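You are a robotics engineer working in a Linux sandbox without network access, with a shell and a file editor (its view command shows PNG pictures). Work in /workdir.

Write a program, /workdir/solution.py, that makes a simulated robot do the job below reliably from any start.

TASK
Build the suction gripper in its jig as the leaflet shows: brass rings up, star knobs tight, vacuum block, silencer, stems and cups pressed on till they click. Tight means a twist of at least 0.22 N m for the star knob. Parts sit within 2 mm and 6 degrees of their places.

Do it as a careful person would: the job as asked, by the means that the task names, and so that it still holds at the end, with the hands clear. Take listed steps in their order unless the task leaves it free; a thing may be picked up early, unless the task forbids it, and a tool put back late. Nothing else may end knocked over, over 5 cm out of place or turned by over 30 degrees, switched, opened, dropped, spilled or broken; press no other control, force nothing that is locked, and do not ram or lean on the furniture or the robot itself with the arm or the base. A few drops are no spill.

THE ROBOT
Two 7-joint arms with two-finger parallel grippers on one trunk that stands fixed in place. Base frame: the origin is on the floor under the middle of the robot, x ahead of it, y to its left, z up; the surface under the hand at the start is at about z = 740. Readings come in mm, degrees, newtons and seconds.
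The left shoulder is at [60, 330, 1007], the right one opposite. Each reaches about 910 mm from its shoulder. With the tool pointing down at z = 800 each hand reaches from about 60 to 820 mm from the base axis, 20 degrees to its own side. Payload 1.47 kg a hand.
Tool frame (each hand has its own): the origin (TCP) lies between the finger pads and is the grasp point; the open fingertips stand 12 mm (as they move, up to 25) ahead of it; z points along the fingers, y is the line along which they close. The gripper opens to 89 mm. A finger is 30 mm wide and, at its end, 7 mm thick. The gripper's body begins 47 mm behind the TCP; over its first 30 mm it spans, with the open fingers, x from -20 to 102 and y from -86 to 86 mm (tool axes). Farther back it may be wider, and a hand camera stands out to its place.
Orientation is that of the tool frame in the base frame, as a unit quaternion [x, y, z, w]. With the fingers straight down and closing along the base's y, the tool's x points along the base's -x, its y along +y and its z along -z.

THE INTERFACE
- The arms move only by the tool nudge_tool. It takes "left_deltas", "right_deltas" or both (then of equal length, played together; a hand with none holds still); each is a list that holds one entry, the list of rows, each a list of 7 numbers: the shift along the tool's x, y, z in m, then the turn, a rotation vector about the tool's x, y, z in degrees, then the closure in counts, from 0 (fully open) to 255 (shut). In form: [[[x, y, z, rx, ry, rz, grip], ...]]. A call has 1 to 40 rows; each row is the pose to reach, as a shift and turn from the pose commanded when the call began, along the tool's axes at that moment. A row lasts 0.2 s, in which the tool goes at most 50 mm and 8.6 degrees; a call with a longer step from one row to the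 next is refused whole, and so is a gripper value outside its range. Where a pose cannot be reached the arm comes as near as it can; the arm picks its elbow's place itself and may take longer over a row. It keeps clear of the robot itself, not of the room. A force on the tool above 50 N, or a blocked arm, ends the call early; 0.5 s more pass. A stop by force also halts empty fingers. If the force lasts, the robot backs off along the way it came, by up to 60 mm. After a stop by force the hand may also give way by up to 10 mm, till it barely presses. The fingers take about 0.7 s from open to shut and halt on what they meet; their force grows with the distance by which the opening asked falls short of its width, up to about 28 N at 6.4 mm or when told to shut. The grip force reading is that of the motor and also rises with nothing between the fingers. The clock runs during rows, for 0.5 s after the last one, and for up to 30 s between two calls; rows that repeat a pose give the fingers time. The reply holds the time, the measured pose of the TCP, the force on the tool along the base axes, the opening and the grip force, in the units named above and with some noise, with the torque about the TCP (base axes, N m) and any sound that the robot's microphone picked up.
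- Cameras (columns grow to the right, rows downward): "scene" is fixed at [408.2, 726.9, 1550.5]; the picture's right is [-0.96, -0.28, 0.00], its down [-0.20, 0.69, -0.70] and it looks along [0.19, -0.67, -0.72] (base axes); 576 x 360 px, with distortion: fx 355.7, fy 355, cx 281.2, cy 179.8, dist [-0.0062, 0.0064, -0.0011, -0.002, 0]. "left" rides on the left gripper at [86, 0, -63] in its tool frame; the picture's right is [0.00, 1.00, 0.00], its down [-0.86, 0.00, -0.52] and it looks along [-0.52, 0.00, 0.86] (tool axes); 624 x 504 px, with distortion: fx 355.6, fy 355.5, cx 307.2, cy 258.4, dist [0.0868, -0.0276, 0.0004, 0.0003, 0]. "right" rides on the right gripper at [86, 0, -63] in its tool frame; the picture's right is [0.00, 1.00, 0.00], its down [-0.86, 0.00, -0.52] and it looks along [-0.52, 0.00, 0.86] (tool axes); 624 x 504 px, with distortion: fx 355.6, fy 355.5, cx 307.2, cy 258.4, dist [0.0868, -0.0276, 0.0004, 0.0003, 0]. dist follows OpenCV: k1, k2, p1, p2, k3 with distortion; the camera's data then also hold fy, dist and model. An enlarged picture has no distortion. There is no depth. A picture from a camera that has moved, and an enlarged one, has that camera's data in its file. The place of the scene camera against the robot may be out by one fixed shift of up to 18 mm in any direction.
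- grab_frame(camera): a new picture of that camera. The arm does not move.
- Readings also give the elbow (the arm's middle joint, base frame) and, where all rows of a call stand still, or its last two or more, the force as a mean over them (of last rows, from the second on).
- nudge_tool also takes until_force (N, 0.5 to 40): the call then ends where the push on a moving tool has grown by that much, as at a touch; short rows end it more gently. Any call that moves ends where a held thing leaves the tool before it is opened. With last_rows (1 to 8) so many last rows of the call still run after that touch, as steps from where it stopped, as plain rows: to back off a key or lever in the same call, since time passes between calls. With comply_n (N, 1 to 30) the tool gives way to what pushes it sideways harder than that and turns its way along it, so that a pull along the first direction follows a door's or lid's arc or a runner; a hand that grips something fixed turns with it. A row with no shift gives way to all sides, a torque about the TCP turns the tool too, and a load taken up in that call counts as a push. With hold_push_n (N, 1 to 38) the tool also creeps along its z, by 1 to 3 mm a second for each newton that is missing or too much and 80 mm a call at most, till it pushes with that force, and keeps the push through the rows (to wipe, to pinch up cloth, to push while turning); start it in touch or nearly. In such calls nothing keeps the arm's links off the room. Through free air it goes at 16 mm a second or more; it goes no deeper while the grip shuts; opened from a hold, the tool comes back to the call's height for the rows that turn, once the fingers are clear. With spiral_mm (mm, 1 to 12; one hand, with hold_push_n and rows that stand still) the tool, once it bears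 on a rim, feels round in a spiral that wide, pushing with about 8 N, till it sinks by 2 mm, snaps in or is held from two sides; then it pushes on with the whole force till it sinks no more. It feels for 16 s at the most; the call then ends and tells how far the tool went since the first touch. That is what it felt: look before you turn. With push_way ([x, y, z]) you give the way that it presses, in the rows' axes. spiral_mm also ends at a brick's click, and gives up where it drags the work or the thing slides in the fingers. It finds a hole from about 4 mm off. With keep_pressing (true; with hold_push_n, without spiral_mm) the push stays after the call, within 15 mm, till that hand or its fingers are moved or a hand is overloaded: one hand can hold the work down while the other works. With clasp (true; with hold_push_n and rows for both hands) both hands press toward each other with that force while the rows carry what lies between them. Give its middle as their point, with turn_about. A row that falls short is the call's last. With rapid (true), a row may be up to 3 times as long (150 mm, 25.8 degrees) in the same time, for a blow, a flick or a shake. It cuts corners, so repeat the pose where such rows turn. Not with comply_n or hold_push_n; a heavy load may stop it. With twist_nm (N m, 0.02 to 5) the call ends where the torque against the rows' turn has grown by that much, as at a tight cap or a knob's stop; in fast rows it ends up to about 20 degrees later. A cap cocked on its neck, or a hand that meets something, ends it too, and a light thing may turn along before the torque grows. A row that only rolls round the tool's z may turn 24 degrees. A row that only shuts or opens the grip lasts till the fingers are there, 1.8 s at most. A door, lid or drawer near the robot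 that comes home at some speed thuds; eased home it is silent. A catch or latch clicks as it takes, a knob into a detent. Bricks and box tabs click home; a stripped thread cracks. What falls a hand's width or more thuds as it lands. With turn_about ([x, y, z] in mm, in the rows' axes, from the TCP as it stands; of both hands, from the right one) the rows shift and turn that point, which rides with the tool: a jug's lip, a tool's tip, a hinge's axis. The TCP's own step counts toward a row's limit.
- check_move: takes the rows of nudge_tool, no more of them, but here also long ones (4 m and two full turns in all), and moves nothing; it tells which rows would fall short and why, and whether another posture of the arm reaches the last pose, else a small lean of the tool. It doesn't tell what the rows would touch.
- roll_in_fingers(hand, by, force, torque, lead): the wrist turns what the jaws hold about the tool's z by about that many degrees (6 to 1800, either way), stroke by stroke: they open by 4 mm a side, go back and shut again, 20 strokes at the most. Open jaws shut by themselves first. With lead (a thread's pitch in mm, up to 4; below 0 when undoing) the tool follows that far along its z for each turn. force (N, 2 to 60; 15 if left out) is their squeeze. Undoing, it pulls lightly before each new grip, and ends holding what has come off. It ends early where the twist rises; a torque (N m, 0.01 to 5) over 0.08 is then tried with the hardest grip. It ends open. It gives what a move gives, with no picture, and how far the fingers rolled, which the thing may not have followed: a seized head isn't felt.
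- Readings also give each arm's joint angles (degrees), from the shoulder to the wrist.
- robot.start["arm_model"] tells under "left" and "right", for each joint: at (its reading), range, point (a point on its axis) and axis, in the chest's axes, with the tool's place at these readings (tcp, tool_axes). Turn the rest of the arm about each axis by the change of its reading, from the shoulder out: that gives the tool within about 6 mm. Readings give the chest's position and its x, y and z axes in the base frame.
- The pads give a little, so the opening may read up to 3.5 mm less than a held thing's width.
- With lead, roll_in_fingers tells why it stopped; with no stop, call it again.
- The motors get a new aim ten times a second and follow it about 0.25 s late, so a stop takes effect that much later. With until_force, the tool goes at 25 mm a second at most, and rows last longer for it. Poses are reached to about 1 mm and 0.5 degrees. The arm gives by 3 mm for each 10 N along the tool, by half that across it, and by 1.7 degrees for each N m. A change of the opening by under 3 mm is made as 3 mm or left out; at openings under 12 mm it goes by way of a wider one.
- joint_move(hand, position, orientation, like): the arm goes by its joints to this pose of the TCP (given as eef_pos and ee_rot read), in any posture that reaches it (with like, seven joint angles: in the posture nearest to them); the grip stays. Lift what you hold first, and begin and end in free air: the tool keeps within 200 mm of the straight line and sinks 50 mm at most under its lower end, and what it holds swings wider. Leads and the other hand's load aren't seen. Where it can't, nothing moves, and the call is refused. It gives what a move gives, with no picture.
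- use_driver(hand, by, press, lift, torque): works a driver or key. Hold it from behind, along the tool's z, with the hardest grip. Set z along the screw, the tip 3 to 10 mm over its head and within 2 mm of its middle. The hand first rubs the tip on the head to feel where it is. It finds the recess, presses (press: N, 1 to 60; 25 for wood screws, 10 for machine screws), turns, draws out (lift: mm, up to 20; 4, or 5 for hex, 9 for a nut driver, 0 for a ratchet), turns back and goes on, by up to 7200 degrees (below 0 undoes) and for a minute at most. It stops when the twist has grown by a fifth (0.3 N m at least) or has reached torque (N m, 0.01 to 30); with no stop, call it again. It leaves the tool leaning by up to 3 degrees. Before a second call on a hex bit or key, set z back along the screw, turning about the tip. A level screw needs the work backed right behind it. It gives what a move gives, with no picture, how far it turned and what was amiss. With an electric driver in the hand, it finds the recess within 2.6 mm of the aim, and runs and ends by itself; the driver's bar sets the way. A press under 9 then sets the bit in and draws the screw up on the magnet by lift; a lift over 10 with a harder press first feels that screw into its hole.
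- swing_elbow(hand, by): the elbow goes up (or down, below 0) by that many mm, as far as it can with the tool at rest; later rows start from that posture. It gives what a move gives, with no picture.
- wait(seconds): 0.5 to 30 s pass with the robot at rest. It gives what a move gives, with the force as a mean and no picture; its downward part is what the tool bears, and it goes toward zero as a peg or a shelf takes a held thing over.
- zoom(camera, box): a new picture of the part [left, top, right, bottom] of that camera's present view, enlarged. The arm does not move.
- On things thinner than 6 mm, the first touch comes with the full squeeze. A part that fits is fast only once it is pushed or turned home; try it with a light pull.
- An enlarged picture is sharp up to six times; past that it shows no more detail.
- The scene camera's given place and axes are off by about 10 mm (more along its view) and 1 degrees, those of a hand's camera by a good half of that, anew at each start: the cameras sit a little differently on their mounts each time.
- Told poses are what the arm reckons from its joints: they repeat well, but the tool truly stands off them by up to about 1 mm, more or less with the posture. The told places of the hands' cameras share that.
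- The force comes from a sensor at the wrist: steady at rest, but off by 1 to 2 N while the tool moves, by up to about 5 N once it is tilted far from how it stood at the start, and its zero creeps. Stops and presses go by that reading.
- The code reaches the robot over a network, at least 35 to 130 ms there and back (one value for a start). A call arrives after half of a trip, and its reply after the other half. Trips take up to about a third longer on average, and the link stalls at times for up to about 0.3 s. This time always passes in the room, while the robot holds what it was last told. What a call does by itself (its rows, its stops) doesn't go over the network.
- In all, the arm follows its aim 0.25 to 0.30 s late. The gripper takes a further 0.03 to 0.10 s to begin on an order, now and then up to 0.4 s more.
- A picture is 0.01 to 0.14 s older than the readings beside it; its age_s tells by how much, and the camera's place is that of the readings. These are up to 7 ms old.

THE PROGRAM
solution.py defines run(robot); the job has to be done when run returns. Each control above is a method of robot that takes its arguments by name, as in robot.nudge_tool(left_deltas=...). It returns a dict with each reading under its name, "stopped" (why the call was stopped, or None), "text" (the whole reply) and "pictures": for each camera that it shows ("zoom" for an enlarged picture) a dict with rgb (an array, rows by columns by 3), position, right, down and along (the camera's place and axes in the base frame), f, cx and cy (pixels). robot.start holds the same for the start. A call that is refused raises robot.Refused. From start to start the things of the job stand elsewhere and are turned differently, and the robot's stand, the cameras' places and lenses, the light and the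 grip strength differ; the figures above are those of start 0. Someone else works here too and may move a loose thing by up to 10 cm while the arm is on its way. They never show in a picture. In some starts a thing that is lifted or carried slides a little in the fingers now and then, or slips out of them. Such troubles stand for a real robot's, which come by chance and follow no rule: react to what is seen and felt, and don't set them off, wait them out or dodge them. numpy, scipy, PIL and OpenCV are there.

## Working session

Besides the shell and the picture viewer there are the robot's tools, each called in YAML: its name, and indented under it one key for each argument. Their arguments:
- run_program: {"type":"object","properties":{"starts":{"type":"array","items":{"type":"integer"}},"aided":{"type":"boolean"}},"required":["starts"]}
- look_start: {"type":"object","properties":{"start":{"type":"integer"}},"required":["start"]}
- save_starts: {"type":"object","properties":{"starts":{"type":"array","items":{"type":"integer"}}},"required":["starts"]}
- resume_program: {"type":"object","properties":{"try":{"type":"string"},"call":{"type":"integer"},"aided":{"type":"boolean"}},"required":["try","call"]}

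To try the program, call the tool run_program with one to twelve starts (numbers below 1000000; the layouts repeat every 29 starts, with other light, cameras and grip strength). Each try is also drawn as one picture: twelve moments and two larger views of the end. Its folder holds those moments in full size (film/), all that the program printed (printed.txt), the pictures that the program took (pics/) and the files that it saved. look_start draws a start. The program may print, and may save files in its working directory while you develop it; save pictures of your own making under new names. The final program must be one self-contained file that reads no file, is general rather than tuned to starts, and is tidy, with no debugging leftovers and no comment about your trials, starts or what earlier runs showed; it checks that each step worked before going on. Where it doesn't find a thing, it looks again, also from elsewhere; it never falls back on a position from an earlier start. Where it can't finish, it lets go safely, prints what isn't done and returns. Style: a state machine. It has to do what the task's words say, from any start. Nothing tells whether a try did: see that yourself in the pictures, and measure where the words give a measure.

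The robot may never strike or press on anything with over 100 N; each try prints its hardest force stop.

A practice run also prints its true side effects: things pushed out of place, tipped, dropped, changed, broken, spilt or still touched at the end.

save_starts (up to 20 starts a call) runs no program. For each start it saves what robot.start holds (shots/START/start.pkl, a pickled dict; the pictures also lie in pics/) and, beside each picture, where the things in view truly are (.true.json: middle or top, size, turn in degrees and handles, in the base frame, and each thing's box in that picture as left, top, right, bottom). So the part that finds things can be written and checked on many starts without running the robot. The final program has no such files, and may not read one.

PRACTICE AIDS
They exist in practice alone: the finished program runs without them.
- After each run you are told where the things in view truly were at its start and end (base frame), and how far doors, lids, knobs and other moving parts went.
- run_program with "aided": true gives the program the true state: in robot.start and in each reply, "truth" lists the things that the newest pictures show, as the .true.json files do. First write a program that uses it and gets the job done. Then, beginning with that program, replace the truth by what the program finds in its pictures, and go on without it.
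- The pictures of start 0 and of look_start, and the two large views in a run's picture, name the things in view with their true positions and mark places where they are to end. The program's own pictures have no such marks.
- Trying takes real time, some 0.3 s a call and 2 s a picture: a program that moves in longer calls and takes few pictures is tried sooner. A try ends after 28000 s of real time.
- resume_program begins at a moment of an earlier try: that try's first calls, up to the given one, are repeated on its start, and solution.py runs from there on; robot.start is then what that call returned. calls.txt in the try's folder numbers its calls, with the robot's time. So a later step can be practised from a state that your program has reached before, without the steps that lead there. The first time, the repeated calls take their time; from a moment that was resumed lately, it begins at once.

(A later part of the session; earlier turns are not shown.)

View /workdir/tmp/m.png

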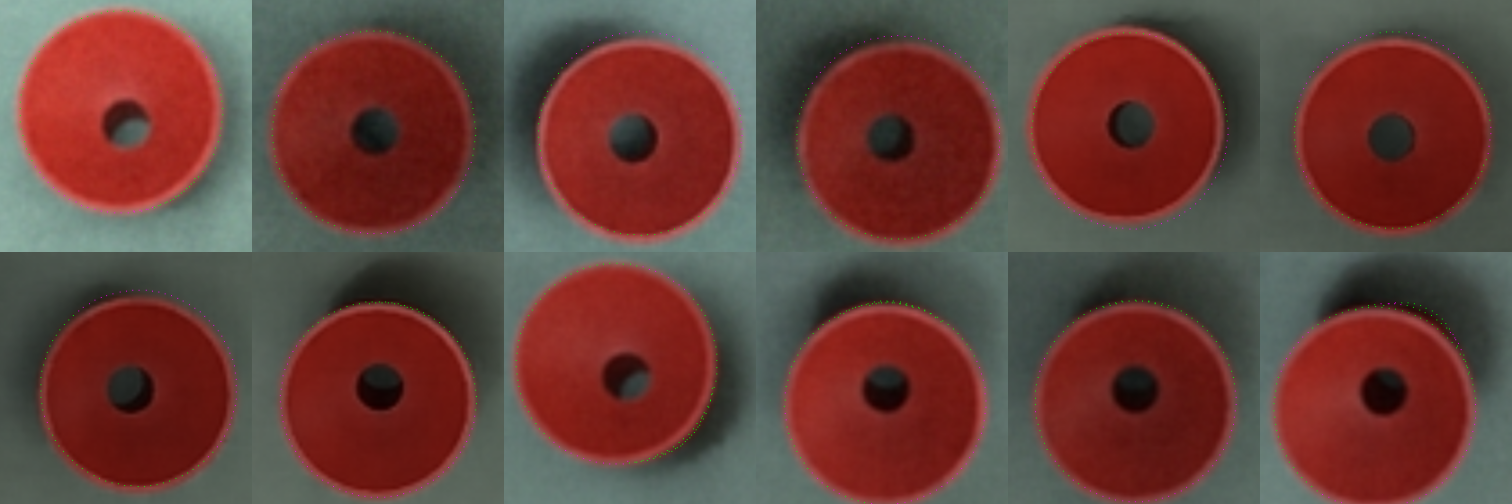

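```bash
cd /workdir && wc -l src/*.py && cat src/a_geom.py
```

```text
  181 src/a_geom.py
  180 src/b_models.py
  455 src/c_vision.py
  173 src/d_arm.py
   66 src/e_bench.py
 1055 total
import itertools
from dataclasses import dataclass, replace
from enum import Enum, auto
from functools import lru_cache

import cv2
import numpy as np
from scipy.optimize import least_squares
from scipy.spatial.transform import Rotation

UP = np.array([0.0, 0.0, 1.0])
TABLE = 740.0
MAT, GREY, RED, ORANGE, YELLOW, BLUE, CREAM, DARK = (1 << i for i in range(8))


# ------------------------------------------------------------------ geometry

def unit(v):
    v = np.asarray(v, float)
    return v / np.maximum(np.linalg.norm(v, axis=-1, keepdims=True), 1e-9)


def dot(a, b):
    return (a * b).sum(-1)


def shift(x=0.0, y=0.0, z=0.0):
    pose = np.eye(4)
    pose[:3, 3] = x, y, z
    return pose


def turn(x=0.0, y=0.0, z=0.0):
    """Pose that turns by a rotation vector in degrees."""
    pose = np.eye(4)
    pose[:3, :3] = cv2.Rodrigues(np.radians(np.array([x, y, z], float)))[0]
    return pose


def small(v):
    """Pose from a shift (mm) and a rotation vector (degrees)."""
    return shift(*v[:3]) @ turn(*v[3:6])


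def vector(pose):
    return np.r_[pose[:3, 3], Rotation.from_matrix(pose[:3, :3]).as_rotvec(degrees=True)]


def inv(pose):
    return np.linalg.inv(pose)


def apply(pose, points):
    return np.asarray(points, float) @ pose[:3, :3].T + pose[:3, 3]


def heading(direction):
    return float(np.degrees(np.arctan2(direction[1], direction[0])))


def angle_between(a, b):
    return float(np.degrees(np.arccos(np.clip(unit(a) @ unit(b), -1, 1))))


def wrap(angle, period=360.0):
    return (angle + period / 2) % period - period / 2


def spaced(a, b, step):
    """Evenly spread points between a and b, without the ends."""
    a, b = np.asarray(a, float), np.asarray(b, float)
    n = max(1, round(np.linalg.norm(b - a) / step))
    return a + np.multiply.outer((np.arange(n) + 0.5) / n, b - a)


def circle(x, y, z, r, step):
    t = np.linspace(0, 2 * np.pi, max(8, round(2 * np.pi * r / step)), endpoint=False)
    return np.c_[x + r * np.cos(t), y + r * np.sin(t), z + 0 * t], np.c_[-np.sin(t), np.cos(t), 0 * t]


def loop(corners):
    return [(corners[i - 1], corners[i]) for i in range(len(corners))]


def rectangle(x0, x1, y0, y1, z):
    return loop([(x0, y0, z), (x1, y0, z), (x1, y1, z), (x0, y1, z)])


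def uprights(x0, x1, y0, y1, z0, z1):
    return [((x, y, z0), (x, y, z1)) for x in (x0, x1) for y in (y0, y1)]


def wireframe(x0, x1, y0, y1, z0, z1):
    return rectangle(x0, x1, y0, y1, z0) + rectangle(x0, x1, y0, y1, z1) + uprights(x0, x1, y0, y1, z0, z1)


class Shape:
    """A rigid form: its solids, their coloured skin, and the edges that a camera can see on it.

    boxes are (x0, x1, y0, y1, z0, z1, colour); cones and cores are (x, y, z0, r0, z1, r1, colour)
    about z, and cones also show an outline; lines are (from, to); rings are (x, y, z, r) about z.
    """

    def __init__(self, boxes=(), cones=(), cores=(), lines=(), rings=(), step=2.0, grain=4.0, see_through=False):
        boxes = np.array(boxes, float).reshape(-1, 7)
        self.low = np.minimum(boxes[:, 0:6:2], boxes[:, 1:6:2])
        self.high = np.maximum(boxes[:, 0:6:2], boxes[:, 1:6:2])
        self.cones = np.array(cones, float).reshape(-1, 7)
        self.rounds = np.array([*cones, *cores], float).reshape(-1, 7)
        self.step, self.see_through = step, see_through
        strokes = [(np.zeros((0, 3)), np.zeros((0, 3)))] + [circle(*ring, step) for ring in rings]
        strokes += [self.stroke(a, b) for a, b in lines]
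        self.points, self.tangents = (np.vstack(part) for part in zip(*strokes))
        patches = []
        for low, high, colour in zip(self.low, self.high, boxes[:, 6]):
            ticks = [np.r_[a, spaced(a, b, grain), b] for a, b in zip(low, high)]
            grid = np.stack(np.meshgrid(*ticks), -1).reshape(-1, 3)
            faces = ((grid == low) | (grid == high)).sum(1)
            patches += [(grid[faces == 1], colour), (grid[faces > 1], 0)]
        for x, y, z0, r0, z1, r1, colour in self.rounds:
            patches += [(circle(x, y, z, r, grain)[0], colour) for z, r in spaced((z0, r0), (z1, r1), grain)]
            for z, rim in ((z0, r0), (z1, r1)):
                patches += [(circle(x, y, z, r, grain)[0], colour) for r in spaced(0, rim, grain)]
                patches.append((circle(x, y, z, rim, grain)[0], 0))
        skin = np.vstack([points for points, _ in patches])
        colours = np.concatenate([np.full(len(points), int(colour)) for points, colour in patches])
        outside = self.distance(skin) > -0.3
        self.skin, self.colours = skin[outside], colours[outside]
        self.bounds = self.skin.min(0), self.skin.max(0)
        self.centre = sum(self.bounds) / 2
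        self.radius = np.linalg.norm(self.skin - self.centre, axis=1).max()

    def stroke(self, a, b):
        points = spaced(a, b, self.step)
        return points, np.tile(unit(np.subtract(b, a)), (len(points), 1))

    def edges(self, eye):
        """The edge points that can be seen from the eye, and their directions."""
        strokes = [(self.points, self.tangents)]
        for x, y, z0, r0, z1, r1, _ in self.cones:
            rel = eye - [x, y, z0]
            c = (r0 + (r1 - r0) / (z1 - z0) * rel[2]) / max(np.hypot(rel[0], rel[1]), 1e-6)
            if abs(c) < 1:
                for t in np.arctan2(rel[1], rel[0]) + np.array([-1, 1]) * np.arccos(c):
                    strokes.append(self.stroke((x + r0 * np.cos(t), y + r0 * np.sin(t), z0),
                                               (x + r1 * np.cos(t), y + r1 * np.sin(t), z1)))
        points, tangents = (np.vstack(part) for part in zip(*strokes))
        seen = ~self.hides(points, eye) | self.see_through
        return points[seen], tangents[seen]

    def hides(self, points, eye, grow=-0.2):
        """Which of the points this shape hides from the eye."""
        points = points[:, None]
        ray = eye - points
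        ray = np.where(np.abs(ray) < 1e-6, 1e-6, ray)
        t0, t1 = (self.low - grow - points) / ray, (self.high + grow - points) / ray
        hidden = (np.maximum(np.minimum(t0, t1).max(2), 0) < np.minimum(np.maximum(t0, t1).min(2), 1)).any(1)
        x, y, z0, r0, z1, r1, _ = self.rounds.T
        (px, py, pz), (dx, dy, dz) = np.moveaxis(points, 2, 0), np.moveaxis(ray, 2, 0)
        t0, t1 = (z0 - grow - pz) / dz, (z1 + grow - pz) / dz
        low, high = np.maximum(np.minimum(t0, t1), 0), np.minimum(np.maximum(t0, t1), 1)
        nearest = np.clip(((x - px) * dx + (y - py) * dy) / (dx * dx + dy * dy), low, high)
        for t in (low, nearest, high):
            radius = r0 + (r1 - r0) * (pz + t * dz - z0) / (z1 - z0) + grow
            hidden |= ((low < high) & (np.hypot(px + t * dx - x, py + t * dy - y) < radius)).any(1)
        return hidden

    def distance(self, points):
        """How far each point is from the shape; below zero inside it."""
        best = np.full(len(points), 1e4)
        for low, high in zip(self.low, self.high):
            best = np.minimum(best, beyond(*(np.abs(points - (low + high) / 2) - (high - low) / 2).T))
        for x, y, z0, r0, z1, r1, _ in self.rounds:
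            radial = np.hypot(points[:, 0] - x, points[:, 1] - y) - np.interp(points[:, 2], (z0, z1), (r0, r1))
            best = np.minimum(best, beyond(radial, np.abs(points[:, 2] - (z0 + z1) / 2) - (z1 - z0) / 2))
        return best


def beyond(*gaps):
    """Signed distance from the gaps along perpendicular axes."""
    return np.sqrt(sum(np.maximum(gap, 0) ** 2 for gap in gaps)) + np.minimum(np.maximum.reduce(gaps), 0)
```

```bash
cd /workdir && cat src/b_models.py
```

```text
# ------------------------------------------------------------------ the things, in mm

SIDES = (-1, 1)
METAL = GREY | DARK


def lathe(profile, colour, ribs=()):
    """A turned part from its (z, radius) profile."""
    cones = [(0, 0, z0, r0, z1, r1, colour) for (z0, r0), (z1, r1) in zip(profile, profile[1:]) if z1 > z0]
    return Shape(cones=cones, rings=[(0, 0, z, r) for z, r in [*profile, *ribs]], step=1.0, grain=3.0)


def jig_shape():
    boxes = [(-61, 61, -129, 129, 0, 10, METAL), (-20, 20, -25.3, 25.3, 10, 14, BLUE)]
    lines = rectangle(-61, 61, -129, 129, 10) + wireframe(-27, 27, -34, 34, 10, 26) + rectangle(-20, 20, -25.3, 25.3, 26)
    for s in SIDES:
        y = 85 * s
        boxes += [(20 * s, 27 * s, -34, 34, 10, 26, BLUE), (-20, 20, 25.3 * s, 34 * s, 10, 26, BLUE),
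                  (-10, 10, y - 10, y + 10, 10, 30, BLUE)]
        lines += wireframe(-10, 10, y - 10, y + 10, 10, 30)
        for x0, x1 in ((37, 47), (-37, -47)):
            boxes.append((x0, x1, y - 18.8, y + 18.8, 10, 50, BLUE))
            lines += rectangle(x0, x1, y - 18.8, y + 18.8, 10) + uprights(x0, x1, y - 18.8, y + 18.8, 10, 56)
            lines += [((x, y - 13.4, 50), (x, y + 13.4, 50)) for x in (x0, x1)]
            for k in SIDES:
                boxes.append((x0, x1, y + 13.4 * k, y + 18.8 * k, 50, 56, BLUE))
                lines += [((x0, y + 18.8 * k, 56), (x1, y + 18.8 * k, 56)), ((x0, y + 13.4 * k, 50), (x1, y + 13.4 * k, 50))]
    return Shape(boxes, lines=lines, step=3.0)


def rack_shape():
    boxes = [(-16.5, 16.5, -88, 88, 0, 14, CREAM), (-9, 9, -103, 103, 0, 3, 0)]
    rings = [(0, y, 14, 6.5) for y in (-36, 0, 36, 72)] + [(0, -68, 14, 5)]
    return Shape(boxes, lines=rectangle(-16.5, 16.5, -88, 88, 14), rings=rings, step=3.0)


def bin_shape():
    lines = [((-114, -70, 0), (-114, 70, 0)), ((-120, -61, 80), (-120, 61, 80))]
    for s in SIDES:
        lines += [((-114, 70 * s, 0), (-118, 75 * s, 125)), ((-118, 75 * s, 125), (-60, 75 * s, 125))]
    return Shape([(-120, 117, -75, 75, 0, 125, YELLOW)], lines=lines, step=5.0, grain=10.0, see_through=True)


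def leaflet_shape():
    """The leaflet on its stand; the origin is the middle of its lower edge."""
    def face(y, s):
        return 0.5 * s, y, 0.866 * s

    heights = (0, 6, 14, 24, 40, 60, 85, 115, 150, 190, 230, 265)
    boxes = [(0.577 * z0 - 1, 193, -211, 211, z0, z1, 0) for z0, z1 in zip(heights, heights[1:])]
    lines = [(face(y, 3), face(y, 188)) for y in (-210, -201, 0, 201, 210)]
    lines += [(face(y, 99), face(y, 188)) for y in (-100, 100)]
    lines += [(face(-201, s), face(201, s)) for s in (2, 11, 98, 187)]
    return Shape(boxes, lines=lines, step=8.0, grain=12.0, see_through=True)


def beam_shape():
    bar, foot = (-115, 115, -12.5, 12.5, 16, 36), (-24, 24, -17.7, 17.7, 0, 16)
    pegs = [(x * s, r, z) for s in SIDES for x, r, z in ((85, 3.9, 58), (15.2, 2.9, 42))]
    return Shape([(*bar, METAL), (*foot, ORANGE)], cones=[(x, 0, 36, r, z, r, METAL) for x, r, z in pegs],
                 lines=wireframe(*bar) + wireframe(*foot), rings=[(x, 0, z - 1, r) for x, r, z in pegs])


def arm_shape():
    bar = (-85, 85, -12.5, 12.5, 0, 12)
    rings = [(70 * s, 0, 12, r) for s in SIDES for r in (7.3, 11)] + [(0, 0, 12, 5.3)]
    shape = Shape([(*bar, METAL)], lines=wireframe(*bar), rings=rings, step=1.5)
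    ringed = (shape.skin[:, 2] > 11.9) & (np.hypot(np.abs(shape.skin[:, 0]) - 70, shape.skin[:, 1]) < 13)
    shape.colours[ringed] = 0
    brass = np.vstack([circle(70 * s, 0, 12, 9.2, 1.0)[0] for s in SIDES])
    shape.skin, shape.colours = np.vstack([shape.skin, brass]), np.r_[shape.colours, np.full(len(brass), YELLOW | CREAM)]
    return shape


def knob_shape():
    t = np.radians(np.arange(0, 360, 5))
    r = 17.6 + 1.4 * np.cos(6 * t)
    lines = [line for z in (6.5, 21.5) for line in loop(np.c_[r * np.cos(t), r * np.sin(t), z + 0 * t])]
    lobes = [(13.6 * np.cos(a), 13.6 * np.sin(a), 6.5, 5.2, 21.5, 5.2, ORANGE) for a in t[::12]]
    return Shape(cores=[(0, 0, 0, 10, 6.5, 10, ORANGE), (0, 0, 6.5, 16, 21.5, 16, ORANGE), *lobes],
                 lines=lines, rings=[(0, 0, 22, 4.7), (0, 0, 0, 4.7), (0, 0, 0, 10)])


def block_shape():
    body = (-24, 24, -13, 13, 0, 24)
    rings = [(0, 0, 24, 5.2), (-15.2, 0, 0, 4), (15.2, 0, 0, 4)]
    return Shape([(*body, BLUE), (-30, 30, -4, 4, 10, 18, YELLOW)], lines=wireframe(*body), rings=rings, step=1.2)


@lru_cache(None)
def gripper_shape(opening):
    """Fingers, body, camera and wrist in the tool frame, at a whole number of mm of opening."""
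    half, tip = opening / 2, fingertip(opening)
    knuckle = np.interp(opening, (0, 19, 44, 89), (54, 61, 72, 86))
    boxes = [(-24, 24, -51, 51, -100, -42, 0), (-36, 36, -51, 51, -150, -100, 0), (-57, -24, -30, 30, -120, -78, 0),
             (20, 100, -20, 20, -130, -80, 0), (70, 96, -14, 14, -104, -65, 0), (70, 108, -14, 14, -104, -80, 0)]
    for s in SIDES:
        boxes += [(-15, 15, half * s, (half + 7) * s, tip - 13, tip, 0),
                  (-15, 15, half * s, (half + 12) * s, tip - 38, tip - 13, 0),
                  (-17, 17, half * s, (half + 26) * s, tip - 56, tip - 36, 0),
                  (-19, 19, min(half, 25) * s, knuckle * s, -95, tip - 52, 0)]
    return Shape(boxes, cores=[(0, 0, -295, 46, -150, 44, 0)], grain=12.0)


def fingertip(opening):
    """How far the fingertips stand ahead of the TCP."""
    return float(np.interp(opening, (0, 19, 44, 68, 89), (24.5, 25, 23.5, 19, 12)))


@dataclass
class Pinch:
    """A way to take a part: the pads close on `centre` along `axis` (None: any diameter), `width` apart.

    The fingers go down to `depth` below the centre; the face that they press on reaches `face` above it.
    """
    centre: tuple
    axis: tuple
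    width: float
    depth: float
    face: float = 0.0
    cost: float = 0.0


@dataclass(eq=False)
class Kind:
    """A kind of thing, which looks the same every `period` degrees about its z (0: it is round).

    Its middle lies within `key_reach` of something of the colour `key`. `rests` are the ways it can lie,
    the handiest first. It enters its seat by `entry`, and stands `proud` of it until it is fastened.
    """
    name: str
    shape: Shape
    period: float = 360.0
    key: int = 0
    key_reach: float = 0.0
    rests: tuple = ()
    pinches: tuple = ()
    entry: float = 0.0
    proud: float = 0.0
    grip_opening: float = 0.0
    press_opening: float = 0.0


X, Y, Z = np.eye(3)
UPRIGHT = np.eye(4)


def lying(height, angle, spin=0.0):
    return shift(z=height) @ turn(y=angle) @ turn(z=spin)


JIG = Kind('jig', jig_shape(), 180, BLUE)
RACK = Kind('rack', rack_shape())
BIN = Kind('bin', bin_shape())
LEAFLET = Kind('leaflet', leaflet_shape())
BEAM = Kind('main beam', beam_shape(), 180, ORANGE, 20, (UPRIGHT,),
            tuple(Pinch((x, 0, 26), Y, 25, 9, 10, abs(x) / 25) for x in (0, -25, 25, -50, 50)), entry=12)
ARM = Kind('cross arm', arm_shape(), 180, METAL, 6, (UPRIGHT,),
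           tuple(Pinch((x, 0, 6), Y, 25, 4, 6, abs(x) / 30) for x in (0, -18, 18, -40, 40, -66, 66)), entry=22)
KNOB = Kind('star knob', knob_shape(), 60, ORANGE, 6, (UPRIGHT, lying(17, 90, 30), lying(21.5, 180)),
            (*(Pinch((0, 0, 14), apply(turn(z=a), Y), 34.4, 6, 6) for a in (0, 60, 120)),
             *(Pinch((0, 0, 14), apply(turn(z=a), X), 37.6, 6, 6, 1.0) for a in (0, 60, 120))), entry=10, proud=7)
BLOCK = Kind('vacuum block', block_shape(), 180, BLUE, 6, (UPRIGHT, lying(13, 90, 90), lying(24, 180)),
             (*(Pinch((x, 0, 12), Y, 26, 8, 10, abs(x) / 20) for x in (0, -12, 12)), Pinch((0, 0, 14), X, 60, 10, 0, 1.5)),
             entry=6, proud=1, press_opening=14)
SILENCER = Kind('silencer', lathe([(0, 2.5), (1.5, 4), (10, 4), (10, 8), (36.4, 8), (38, 6.4)], GREY),
                0, GREY, 0, (lying(8, 90), lying(38, 180)),
                (Pinch((0, 0, 27), None, 16, 6.5, 2), Pinch((0, 0, 33), None, 16, 6.5, 2, 0.3),
                 Pinch((0, 0, 17), None, 16, 6.5, 2, 0.3), Pinch((0, 0, 19), Z, 38, 6.5, 0, 1.0)), entry=10, proud=1.5)
STEM = Kind('cup stem', lathe([(0, 4.8), (1.2, 6), (11.5, 6), (11.5, 9), (17.5, 9), (17.5, 6.8), (36.5, 6.8), (36.5, 8),
                               (40.5, 8), (40.5, 3.5), (47.9, 3.5), (49, 2.4)], 0,
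                              ribs=[(z, 6.8) for z in (20.5, 22.5, 26.5, 28.5, 32.5, 34.5)]),
            0, 0, 0, (lying(9.6, 92.4),),
            (Pinch((0, 0, 15), None, 18, 7.5), Pinch((0, 0, 38.5), None, 16, 6.5, 0, 2.0),
             Pinch((0, 0, 24.5), Z, 49, 7, 0, 1.0)), entry=11.5, proud=1.5)
CUP = Kind('suction cup', lathe([(0, 9), (9, 9), (12, 12.5), (15, 9.7), (22, 15)], RED), 0, RED, 4,
           (UPRIGHT, lying(8.8, 75), lying(22, 180)), (Pinch((0, 0, 20), None, 30, 10),),
           entry=8.5, proud=1.5, grip_opening=19, press_opening=18)
```

```bash
cd /workdir && cat src/c_vision.py
```

```text
# ------------------------------------------------------------------ vision

MOUNT = shift(86, 0, -63)
MOUNT[:3, :3] = np.array([[0, 1, 0], [-0.8558, 0, -0.5173], [-0.5173, 0, 0.8558]]).T
DIRECTIONS = 8


@dataclass(eq=False)
class Thing:
    kind: Kind
    pose: np.ndarray
    quality: float = 0.0

    @property
    def shape(self):
        return self.kind.shape

    @property
    def centre(self):
        return apply(self.pose, self.shape.centre)

    def hides(self, points, eye, grow=0.5):
        back = inv(self.pose)
        return self.shape.hides(apply(back, points), apply(back, eye), grow)


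class Camera:
    """What is learnt about one hand camera: the error of its told place, and the mat's colour in it."""

    def __init__(self):
        self.correction = np.eye(4)
        self.mat = None

    def learn_colour(self, rgb):
        logs = np.log(cv2.GaussianBlur(rgb.astype(np.float32), (0, 0), 1.5) + 4)[::3, ::3].reshape(-1, 3)
        red, blue = logs[:, 0] - logs[:, 1], logs[:, 2] - logs[:, 1]
        green = (red < -0.08) & (red > -0.5) & (red + blue < -0.14) & (blue < 0.08) & (logs[:, 1] > 4)
        if green.mean() > 0.25 or self.mat is None:
            self.mat = np.median(logs[green if green.any() else ~green], axis=0)


class View:
    """One picture of a hand camera."""

    def __init__(self, picture, camera, opening):
        self.rgb = np.ascontiguousarray(picture['rgb'])
        self.camera = camera
        self.gripper = gripper_shape(round(opening))
        self.told = shift(*picture['position'])
        self.told[:3, :3] = Rotation.from_matrix(np.array([picture[k] for k in ('right', 'down', 'along')]).T).as_matrix()
        self.focal = np.array([picture['f'], picture.get('fy', picture['f'])])
        self.middle = np.array([picture['cx'], picture['cy']])
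        self.wide = 'dist' in picture
        self.dist = picture['dist'] if self.wide else np.zeros(5)
        self.tool = self.told @ inv(MOUNT)
        self.soft = cv2.GaussianBlur(np.sqrt(self.rgb.astype(np.float32) / 255), (0, 0), 0.8)
        self.noise = float(np.median(np.linalg.norm(self.soft[::3, 2:] - self.soft[::3, :-2], axis=2))) / 2
        self.levels, self.tracked = {}, {}

    @property
    def pose(self):
        return self.told @ self.camera.correction

    @property
    def eye(self):
        return self.pose[:3, 3]

    def pixels(self, points):
        """Pixels of points in the camera's frame."""
        depth = np.maximum(points[..., 2], 1e-3)
        x, y = np.clip(points[..., 0] / depth, -1.5, 1.5), np.clip(points[..., 1] / depth, -1.5, 1.5)
        k1, k2, p1, p2, _ = self.dist
        r2 = x * x + y * y
        k = 1 + k1 * r2 + k2 * r2 * r2
        bent = [x * k + 2 * p1 * x * y + p2 * (r2 + 2 * x * x), y * k + 2 * p2 * x * y + p1 * (r2 + 2 * y * y)]
        return self.middle + self.focal * np.stack(bent, -1)

    def inside(self, pixels, border=3):
        return ((pixels > border) & (pixels < np.array(self.rgb.shape[1::-1]) - 1 - border)).all(-1)

    def behind_fingers(self, points, grow=1.5):
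        back = inv(self.tool)
        lens = apply(back, self.eye)
        points = apply(back, points)
        return self.gripper.hides(points, lens + 30 * unit(points - lens)[:, None], grow)

    def shows(self, points, hiders=()):
        """Which points of the room lie in the picture with nothing before them."""
        seen = self.inside(self.pixels(apply(inv(self.pose), points))) & ~self.behind_fingers(points)
        for thing in hiders:
            along = unit(points - self.eye)
            close = seen & (np.linalg.norm(np.cross(thing.centre - self.eye, along), axis=1) < thing.shape.radius + 2)
            seen[close] = ~thing.hides(points[close], self.eye)
        return seen

    def colours(self, rgb):
        """The colour classes, as bits, of smoothed pixel values."""
        logs = np.log(rgb + 4) - self.camera.mat
        a, b = logs[..., 0] - logs[..., 1] - 0.17, logs[..., 2] - logs[..., 1] - 0.09
        light = logs.max(-1)
        mat = (a < -0.085) & (a > -0.4) & (a + b < -0.15) & (b > -0.25) & (light > -1.3)
        classes = {MAT: mat,
                   GREY: (a > -0.11) & (a < 0.16) & (np.abs(b) < 0.2) & (a + b > -0.19) & (light > -0.9),
                   DARK: (np.abs(a) < 0.3) & (np.abs(b) < 0.3) & (light < -0.55) & ~mat,
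                   RED: (a > 0.35) & (b > -0.45 * a),
                   ORANGE: (a > 0.3) & (b < -0.45 * a) & (b > -2.2 * a),
                   YELLOW: (a > 0) & (a < 0.55) & (b < -0.3) & (b < -1.5 * a),
                   BLUE: (b > 0.2) & (a < -0.03),
                   CREAM: (a > 0.02) & (a < 0.25) & (b < -0.1) & (b > -0.45) & (light > -0.3)}
        return sum(mask.astype(np.uint8) * np.uint8(bit) for bit, mask in classes.items())

    def level(self, distance, grain):
        """The picture prepared for searching, with pixels of about `grain` mm at that distance."""
        shrink = 1.5 ** max(0, round(np.log(grain * self.focal[0] / distance) / np.log(1.5)))
        if shrink not in self.levels:
            self.levels[shrink] = Level(self, shrink)
        return self.levels[shrink]


class Level:
    """A shrunk, undistorted picture as colour classes and edge strength by direction."""

    def __init__(self, view, shrink):
        self.focal, self.middle = view.focal / shrink, view.middle / shrink
        self.size = np.round(np.array(view.rgb.shape[1::-1]) / shrink).astype(int)
        u, v = np.meshgrid(np.arange(self.size[0]), np.arange(self.size[1]))
        self.rays = np.stack([(u - self.middle[0]) / self.focal[0], (v - self.middle[1]) / self.focal[1], 1 + 0 * u], -1)
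        source = view.pixels(self.rays).astype(np.float32)
        rgb = cv2.remap(cv2.GaussianBlur(view.rgb.astype(np.float32), (0, 0), 0.55 * shrink + 0.2), source, None,
                        cv2.INTER_LINEAR, borderMode=cv2.BORDER_REPLICATE)
        blocked = view.behind_fingers(apply(view.pose, 200 * self.rays[1::3, 1::3].reshape(-1, 3)), 2.0)
        blocked = blocked.reshape(self.rays[1::3, 1::3].shape[:2]).astype(np.uint8)
        self.valid = view.inside(source, 1) & (cv2.resize(blocked, tuple(self.size)) == 0)
        self.valid[[0, -1]] = self.valid[:, [0, -1]] = False
        self.colours = view.colours(rgb) * self.valid
        soft = np.sqrt(rgb / 255)
        dx, dy = cv2.Sobel(soft, -1, 1, 0, scale=1 / 8), cv2.Sobel(soft, -1, 0, 1, scale=1 / 8)
        angles = np.arange(DIRECTIONS) * np.pi / DIRECTIONS
        across = np.stack([np.linalg.norm(dy * np.cos(t) - dx * np.sin(t), axis=2) for t in angles], -1)
        floor = 0.004 + 1.5 * view.noise / shrink
        strength = np.clip((across - 1.2 * np.roll(across, DIRECTIONS // 2, -1) - floor) / 0.025, 0, 1).astype(np.float32)
        self.corners = np.minimum(*np.split(cv2.blur(strength, (15, 15)), 2, -1)).max(-1)
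        self.edges = 0.7 * cv2.dilate(strength, np.ones((3, 3))) + 0.3 * strength

    def cells(self, points):
        uv = np.rint(self.middle + self.focal * points[..., :2] / np.maximum(points[..., 2:], 1e-3))
        uv = np.clip(uv, 0, self.size - 1).astype(np.int32)
        return uv[..., 1], uv[..., 0]


def thin(count, limit):
    return np.linspace(0, count - 1, min(count, limit)).astype(int)


def visible_skin(shape, eye, limit):
    pick = np.flatnonzero(shape.colours)
    pick = pick[thin(len(pick), 3 * limit)]
    pick = pick[~shape.hides(shape.skin[pick], eye)]
    return shape.skin[pick], shape.colours[pick]


def sweep(view, shape, pose, offsets, grain, count=90):
    """Evidence, from -0.5 to 0.5, that the shape stands at the pose shifted by each of the offsets."""
    back = inv(view.pose)
    placed = back @ pose
    level = view.level(np.linalg.norm(apply(placed, shape.centre)), grain)
    eye = inv(placed)[:3, 3]
    points, tangents = shape.edges(eye)
    pick = thin(len(points), count)
    points, tangents = apply(placed, points[pick]), tangents[pick] @ placed[:3, :3].T
    flat = tangents[:, :2] * points[:, 2:] - points[:, :2] * tangents[:, 2:]
    direction = np.rint(np.arctan2(flat[:, 1], flat[:, 0]) * DIRECTIONS / np.pi).astype(int) % DIRECTIONS
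    moves = (offsets @ back[:3, :3].T).astype(np.float32)[:, None]
    v, u = level.cells(points.astype(np.float32) + moves)
    evidence = ((level.edges[v, u, direction] - 0.3) * level.valid[v, u]).mean(1)
    skin, colours = visible_skin(shape, eye, 25)
    if len(skin):
        v, u = level.cells(apply(placed, skin).astype(np.float32) + moves)
        evidence += 0.6 * ((((level.colours[v, u] & colours) > 0) - 0.7) * level.valid[v, u]).mean(1)
    return evidence


def match_edges(view, placed, points, tangents, reach):
    """For each edge point: the edge's normal in the picture, the nearest real edge and its strength."""
    pixels = view.pixels(apply(placed, points))
    along = unit(view.pixels(apply(placed, points + 0.1 * tangents)) - pixels)
    normals = np.c_[-along[:, 1], along[:, 0]]
    steps = np.arange(-np.ceil(2.5 * reach + 2), np.ceil(2.5 * reach + 2) + 0.1, 0.5)
    line = pixels[:, None] + normals[:, None] * steps[None, :, None]
    profile = sum(cv2.remap(view.soft, (line + side * along[:, None]).astype(np.float32), None, cv2.INTER_LINEAR,
                            borderMode=cv2.BORDER_REPLICATE) for side in (-1.5, 0, 1.5)) / 3
    slope, steps = np.linalg.norm(profile[:, 2:] - profile[:, :-2], axis=2), steps[1:-1]
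    peaks = (slope[:, 1:-1] > slope[:, :-2]) & (slope[:, 1:-1] >= slope[:, 2:]) & (slope[:, 1:-1] > 0.008 + 1.5 * view.noise)
    merit = peaks * np.minimum(slope[:, 1:-1], 0.05) * np.exp(-0.5 * (steps[1:-1] / reach) ** 2)
    best, rows = merit.argmax(1) + 1, np.arange(len(points))
    before, top, after = slope[rows, best - 1], slope[rows, best], slope[rows, best + 1]
    found = merit.max(1) > 0
    offsets = found * (steps[best] + 0.25 * (before - after) / np.minimum(before - 2 * top + after, -1e-6))
    return normals, pixels + normals * offsets[:, None], offsets, found * np.minimum(top / 0.04, 1)


def visible_edges(view, thing, hiders):
    points, tangents = thing.shape.edges(apply(inv(thing.pose), view.eye))
    seen = view.shows(apply(thing.pose, points), hiders) if len(points) else np.zeros(0, bool)
    return points[seen], tangents[seen], seen.mean() if len(points) else 0.0


def adjust(things, views, model, spread, slack, hiders=()):
    """Fit the parameters x of model(x) -> (move of the things, move of the camera) to the pictures' edges."""
    spread = np.asarray(spread, float)
    x = np.zeros(len(spread))
    for stage, reach_mm in enumerate(slack * np.array([1, 0.7, 0.5, 0.35, 0.25, 0.15, 0.1])):
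        moves = [model(x + 1e-3 * e) for e in [0 * x, *np.eye(len(x))]]
        residuals, slopes, scales = [], [], []
        for view, thing in itertools.product(views, things):
            placed = [inv(view.pose @ camera) @ move @ thing.pose for move, camera in moves]
            if stage in (0, 3):
                others = [Thing(t.kind, moves[0][0] @ t.pose) for t in things if t is not thing] + list(hiders)
                view.tracked[thing] = visible_edges(view, Thing(thing.kind, view.pose @ placed[0]), others)
            points, tangents, _ = view.tracked[thing]
            if len(points) < 5:
                continue
            reach = max(1.2, reach_mm * view.focal[0] / np.linalg.norm(apply(placed[0], points).mean(0)))
            normals, targets, _, weights = match_edges(view, placed[0], points, tangents, reach)
            errors = np.array([dot(view.pixels(apply(p, points)) - targets, normals) * weights for p in placed])
            residuals.append(errors[0])
            slopes.append((errors[1:] - errors[0]).T / 1e-3)
            scales.append(np.full(len(points), max(reach / 2.5, 0.6)))
        if not residuals:
            break
        r, jacobian, scale = np.concatenate(residuals), np.vstack(slopes), np.concatenate(scales)
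        step = np.zeros(len(x))
        for _ in range(6):
            w = 0.25 / (scale ** 2 + (r + jacobian @ step) ** 2)
            step = -np.linalg.solve(jacobian.T @ (jacobian * w[:, None]) + np.diag(spread ** -2.0),
                                    jacobian.T @ (w * r) + x / spread ** 2)
        x = x + step
    for view in views:
        view.tracked.clear()
    return model(x)


def fit(things, views, spread, slack=3.0, hiders=(), axes=UPRIGHT):
    """The move that lays the things on the pictures; spread is its likely size along and about the axes."""
    pivot = axes.copy()
    pivot[:3, 3] = things[0].centre
    back = inv(pivot)
    return adjust(things, views, lambda x: (pivot @ small(x) @ back, UPRIGHT), spread, slack, hiders)[0]


def judge(thing, view, hiders=()):
    """How well the picture agrees with the thing (0 to 1), and how much of the thing it can show."""
    points, tangents, share = visible_edges(view, thing, hiders)
    if len(points) < 8:
        return 0.0, 0.0
    placed = inv(view.pose) @ thing.pose
    tolerance = max(1.0, 0.5 * view.focal[0] / np.linalg.norm(apply(placed, thing.shape.centre)))
    _, _, offsets, weights = match_edges(view, placed, points, tangents, tolerance)
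    quality = np.mean((np.abs(offsets) < tolerance) * np.minimum(2 * weights, 1))
    skin, colours = visible_skin(thing.shape, inv(placed)[:3, 3], 60)
    seen = view.shows(apply(thing.pose, skin), hiders) if len(skin) else np.zeros(0, bool)
    if seen.sum() > 3:
        u, v = np.rint(view.pixels(apply(placed, skin[seen]))).astype(int).T
        quality *= min(1.0, np.mean(view.colours(255 * view.soft[v, u] ** 2) & colours[seen] > 0) / 0.8)
    return float(quality), share


def spots(view, level, mask, height):
    """Where the rays of the marked pixels meet the level plane at that height."""
    rays = level.rays[mask] @ view.pose[:3, :3].T
    rays = rays[rays[:, 2] < -0.45 * np.linalg.norm(rays, axis=1)]
    return view.eye + rays * ((height - view.eye[2]) / rays[:, 2:])


def key_spots(view, kind, height, pitch):
    """Grid points at which the picture has the colour and the corners to hold the middle of such a thing."""
    distance = (view.eye[2] - height) / max(-view.pose[2, 2], 0.5)
    level = view.level(distance, 1.2)
    reach = 2 * round(kind.key_reach * level.focal[0] / distance) + 1
    mask = cv2.dilate((level.colours & kind.key > 0).astype(np.uint8), np.ones((reach, reach))) > 0
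    if kind.key & METAL:
        mask &= cv2.dilate(level.corners, np.ones((5, 5))) > 0.035
    points = spots(view, level, mask & level.valid, height)
    cells = np.unique(np.rint(points[:, :2] / pitch), axis=0)
    return np.c_[cells * pitch, np.full(len(cells), height)]


def resting(rest, shape, support):
    """The pose of a resting thing whose middle is over the origin."""
    pose = shift(z=support) @ rest
    pose[:2, 3] -= apply(pose, shape.centre)[:2]
    return pose


def guesses(view, kind, rest, support, allowed, limit):
    """The most likely places in one picture, as (evidence, pose)."""
    start = resting(rest, kind.shape, support)
    grain = max(1.2, kind.shape.radius / 50)
    points = key_spots(view, kind, apply(start, kind.shape.centre)[2], 1.7 * grain)
    points = points[allowed(view, points)] * [1, 1, 0]
    period = kind.period if abs(rest[2, 2]) > 0.999 else 360
    yaws = np.linspace(0, period, max(1, int(period * kind.shape.radius / (230 * grain))), endpoint=False)
    evidence = np.zeros((len(yaws), len(points)))
    tiles = np.unique(np.floor(points / (70 * grain)), axis=0, return_inverse=True)[1].ravel()
    for tile in np.unique(tiles):
        middle = points[tiles == tile].mean(0)
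        for row, yaw in zip(evidence, yaws):
            row[tiles == tile] = sweep(view, kind.shape, shift(*middle) @ turn(z=yaw) @ start, points[tiles == tile] - middle, grain)
    found, best = [], evidence.max(0)
    while len(found) < limit and len(best) and best.max() > 0.05:
        i = best.argmax()
        found.append((best[i], shift(*points[i]) @ turn(z=yaws[evidence[:, i].argmax()]) @ start))
        best[np.linalg.norm(points - points[i], axis=1) < 0.6 * kind.shape.radius] = 0
    return found


def rib_guesses(view, kind, rest, support, allowed, limit):
    """The places at which one picture shows the ribs of a lying stem, as (evidence, pose)."""
    pitch, spacing, height = 0.6, 3.0, support + 14
    level = view.level(400, 6.0)
    points = spots(view, level, level.valid, height)
    points = points[np.linalg.norm(points - view.eye, axis=1) < 0.95 * view.focal[0]]
    if len(points) < 10:
        return []
    x, y = np.meshgrid(*(np.arange(low, high, pitch) for low, high in zip(points.min(0)[:2], points.max(0)[:2])))
    plane = np.stack([x, y, height + 0 * x], -1)
    source = view.pixels(apply(inv(view.pose), plane)).astype(np.float32)
    flat = cv2.remap(view.soft.mean(2), source, None, cv2.INTER_LINEAR, borderMode=cv2.BORDER_REPLICATE)
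    fine = (flat - cv2.GaussianBlur(flat, (0, 0), 2.0)) * view.inside(source)
    u, v = np.meshgrid(*[pitch * np.arange(-20, 21)] * 2)
    yaws, evidence = np.arange(0, 180, 10), []
    for yaw in np.radians(yaws):
        along, across = u * np.cos(yaw) + v * np.sin(yaw), v * np.cos(yaw) - u * np.sin(yaw)
        window = np.exp(-0.5 * ((along / 6) ** 2 + (across / 2.5) ** 2))
        window /= window.sum()
        waves = [cv2.filter2D(fine, -1, window * wave(2 * np.pi * along / spacing)) for wave in (np.cos, np.sin)]
        evidence.append(np.hypot(*waves) / (np.sqrt(np.abs(cv2.filter2D(fine ** 2, -1, window))) + 0.006))
    best = np.max(evidence, axis=0)
    peaks = (best > 0.17) & (best == cv2.dilate(best, np.ones((25, 25))))
    points, turns, marks = plane[peaks], yaws[np.array(evidence)[:, peaks].argmax(0)], best[peaks]
    start = resting(rest, kind.shape, support)
    order = [i for i in np.argsort(-marks) if allowed(view, points[[i]])[0]]
    return [(marks[i], shift(*points[i, :2]) @ turn(z=turns[i]) @ start) for i in order[:limit]]


def best_view(thing, views, hiders):
    """The picture that shows the thing best, if any shows enough of it."""
    shares = [visible_edges(view, thing, hiders)[2] for view in views]
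    merits = [share ** 3 * view.focal[0] / np.linalg.norm(view.eye - thing.centre) for view, share in zip(views, shares)]
    best = int(np.argmax(merits))
    return views[best] if shares[best] > 0.35 else None


def settle(thing, view, hiders, slack=2.0, lift=0.1, lean=0.05):
    """The thing fitted to the picture; by default as one that rests on a level surface."""
    spread = (slack, slack, lift, lean, lean, 60 * slack / thing.shape.radius)
    result = Thing(thing.kind, fit([thing], [view], spread, slack, hiders) @ thing.pose)
    quality, share = judge(result, view, hiders)
    result.quality = quality * min(1.0, share / 0.6)
    return result


def about(point, move):
    return shift(*point) @ move @ shift(*-np.asarray(point))


def grid(*ticks):
    return np.array(list(itertools.product(*ticks)), float)


def sharpen(thing, view, turns, offsets):
    """The best of the thing's poses after one of the turns (about its middle) and one of the shifts."""
    poses = [about(thing.centre, move) @ thing.pose for move in turns]
    grain = max(0.6, thing.shape.radius / 90)
    evidence = np.array([sweep(view, thing.shape, pose, offsets, grain, 160) for pose in poses])
    row, column = np.unravel_index(evidence.argmax(), evidence.shape)
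    return Thing(thing.kind, shift(*offsets[column]) @ poses[row])


def locate(thing, views, hiders):
    """A resting thing whose place is roughly known, fitted to the best picture; a lying one may be end for end."""
    view = best_view(thing, views, hiders)
    if view is None:
        return Thing(thing.kind, thing.pose, 0.0)
    turns = np.arange(-2, 3) * 100 / thing.shape.radius
    ends = (0,) if abs(thing.pose[2, 2]) > 0.9 else (0, 180)
    offsets = grid(np.arange(-7, 8), np.arange(-7, 8), [0])
    options = [sharpen(thing, view, [turn(z=end + a) for a in turns], offsets) for end in ends]
    return max((settle(option, view, hiders) for option in options), key=lambda t: t.quality)


def search(kind, rest, views, known, allowed, support=TABLE, tries=4):
    """Things of a kind that lie a certain way in the pictures, apart from the known ones."""
    def free(view, points):
        keep = allowed(points)
        keep[keep] = view.shows(points[keep], known)
        return keep

    scouts = [view for view in views if view.wide == (kind.shape.radius > 40)] or views
    guesser = rib_guesses if kind is STEM else guesses
    ranked = [guess for view in scouts for guess in guesser(view, kind, rest, support, free, tries)]
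    found = []
    for _, pose in sorted(ranked, key=lambda guess: -guess[0]):
        thing = Thing(kind, pose)
        if len(found) < tries and all(np.linalg.norm(thing.centre - t.centre) > 0.5 * kind.shape.radius for t in found):
            found.append(locate(thing, views, known))
    return found


def overlap(a, b):
    if np.linalg.norm(a.centre - b.centre) > a.shape.radius + b.shape.radius:
        return False
    return bool(np.mean(b.shape.distance(apply(inv(b.pose) @ a.pose, a.shape.skin)) < -1.0) > 0.08
                or np.linalg.norm(a.centre - b.centre) < 6)


def sweep_region(kind, views, middle, extent, yaws, grain):
    """The best place for a large fixed thing within a region, by all the pictures together."""
    xs, ys = (np.arange(-e, e + 1, 1.7 * grain) for e in extent)
    offsets = np.array([(x, y, 0) for x in xs for y in ys])
    poses = [shift(middle[0], middle[1], TABLE) @ turn(z=yaw) for yaw in yaws]
    evidence = np.array([sum(sweep(view, kind.shape, pose, offsets, grain) for view in views) for pose in poses])
    row, column = np.unravel_index(evidence.argmax(), evidence.shape)
    return Thing(kind, shift(*offsets[column]) @ poses[row], float(evidence.max()))


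def calibrate(camera, views, jig):
    """Learn how a camera truly sits on its hand from pictures of the jig; gives the jig's place."""
    def model(x):
        return jig.pose @ shift(x[6], x[7]) @ turn(z=x[8]) @ inv(jig.pose), small(x)

    def errors(x):
        move, correction = model(x)
        gaps = [apply(inv(view.pose @ correction) @ move @ jig.pose, corners) - seen for view, seen in sightings]
        return np.r_[np.ravel(gaps), x / spread]

    spread = np.array([6, 6, 6, 1, 1, 1, 20, 20, 3.0])
    jig = Thing(JIG, shift(*jig.pose[:2, 3], TABLE) @ turn(z=wrap(heading(jig.pose[:, 0]), 180)))
    corners, sightings = np.array([(x, y, 20) for x in (-50, 50) for y in (-100, 100)]), []
    for view in views:
        rough = sweep_region(JIG, [view], jig.pose[:3, 3], (30, 30), heading(jig.pose[:, 0]) + np.arange(-4, 5, 2), 2.0)
        rough.pose = fit([rough], [view], (4, 4, 6, 1, 1, 2), 4.0) @ rough.pose
        if judge(rough, view)[0] > 0.45:
            sightings.append((view, apply(inv(view.pose) @ rough.pose, corners)))
    if len(sightings) < 3:
        return Thing(JIG, jig.pose, 0.0)
    move, correction = model(least_squares(errors, np.zeros(9), loss='soft_l1').x)
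    for slack in (3.0, 1.5):
        jig, camera.correction = Thing(JIG, move @ jig.pose), camera.correction @ correction
        move, correction = adjust([jig], views, model, spread, slack)
    jig, camera.correction = Thing(JIG, move @ jig.pose), camera.correction @ correction
    jig.quality = float(np.median([judge(jig, view)[0] for view in views]))
    return jig
```

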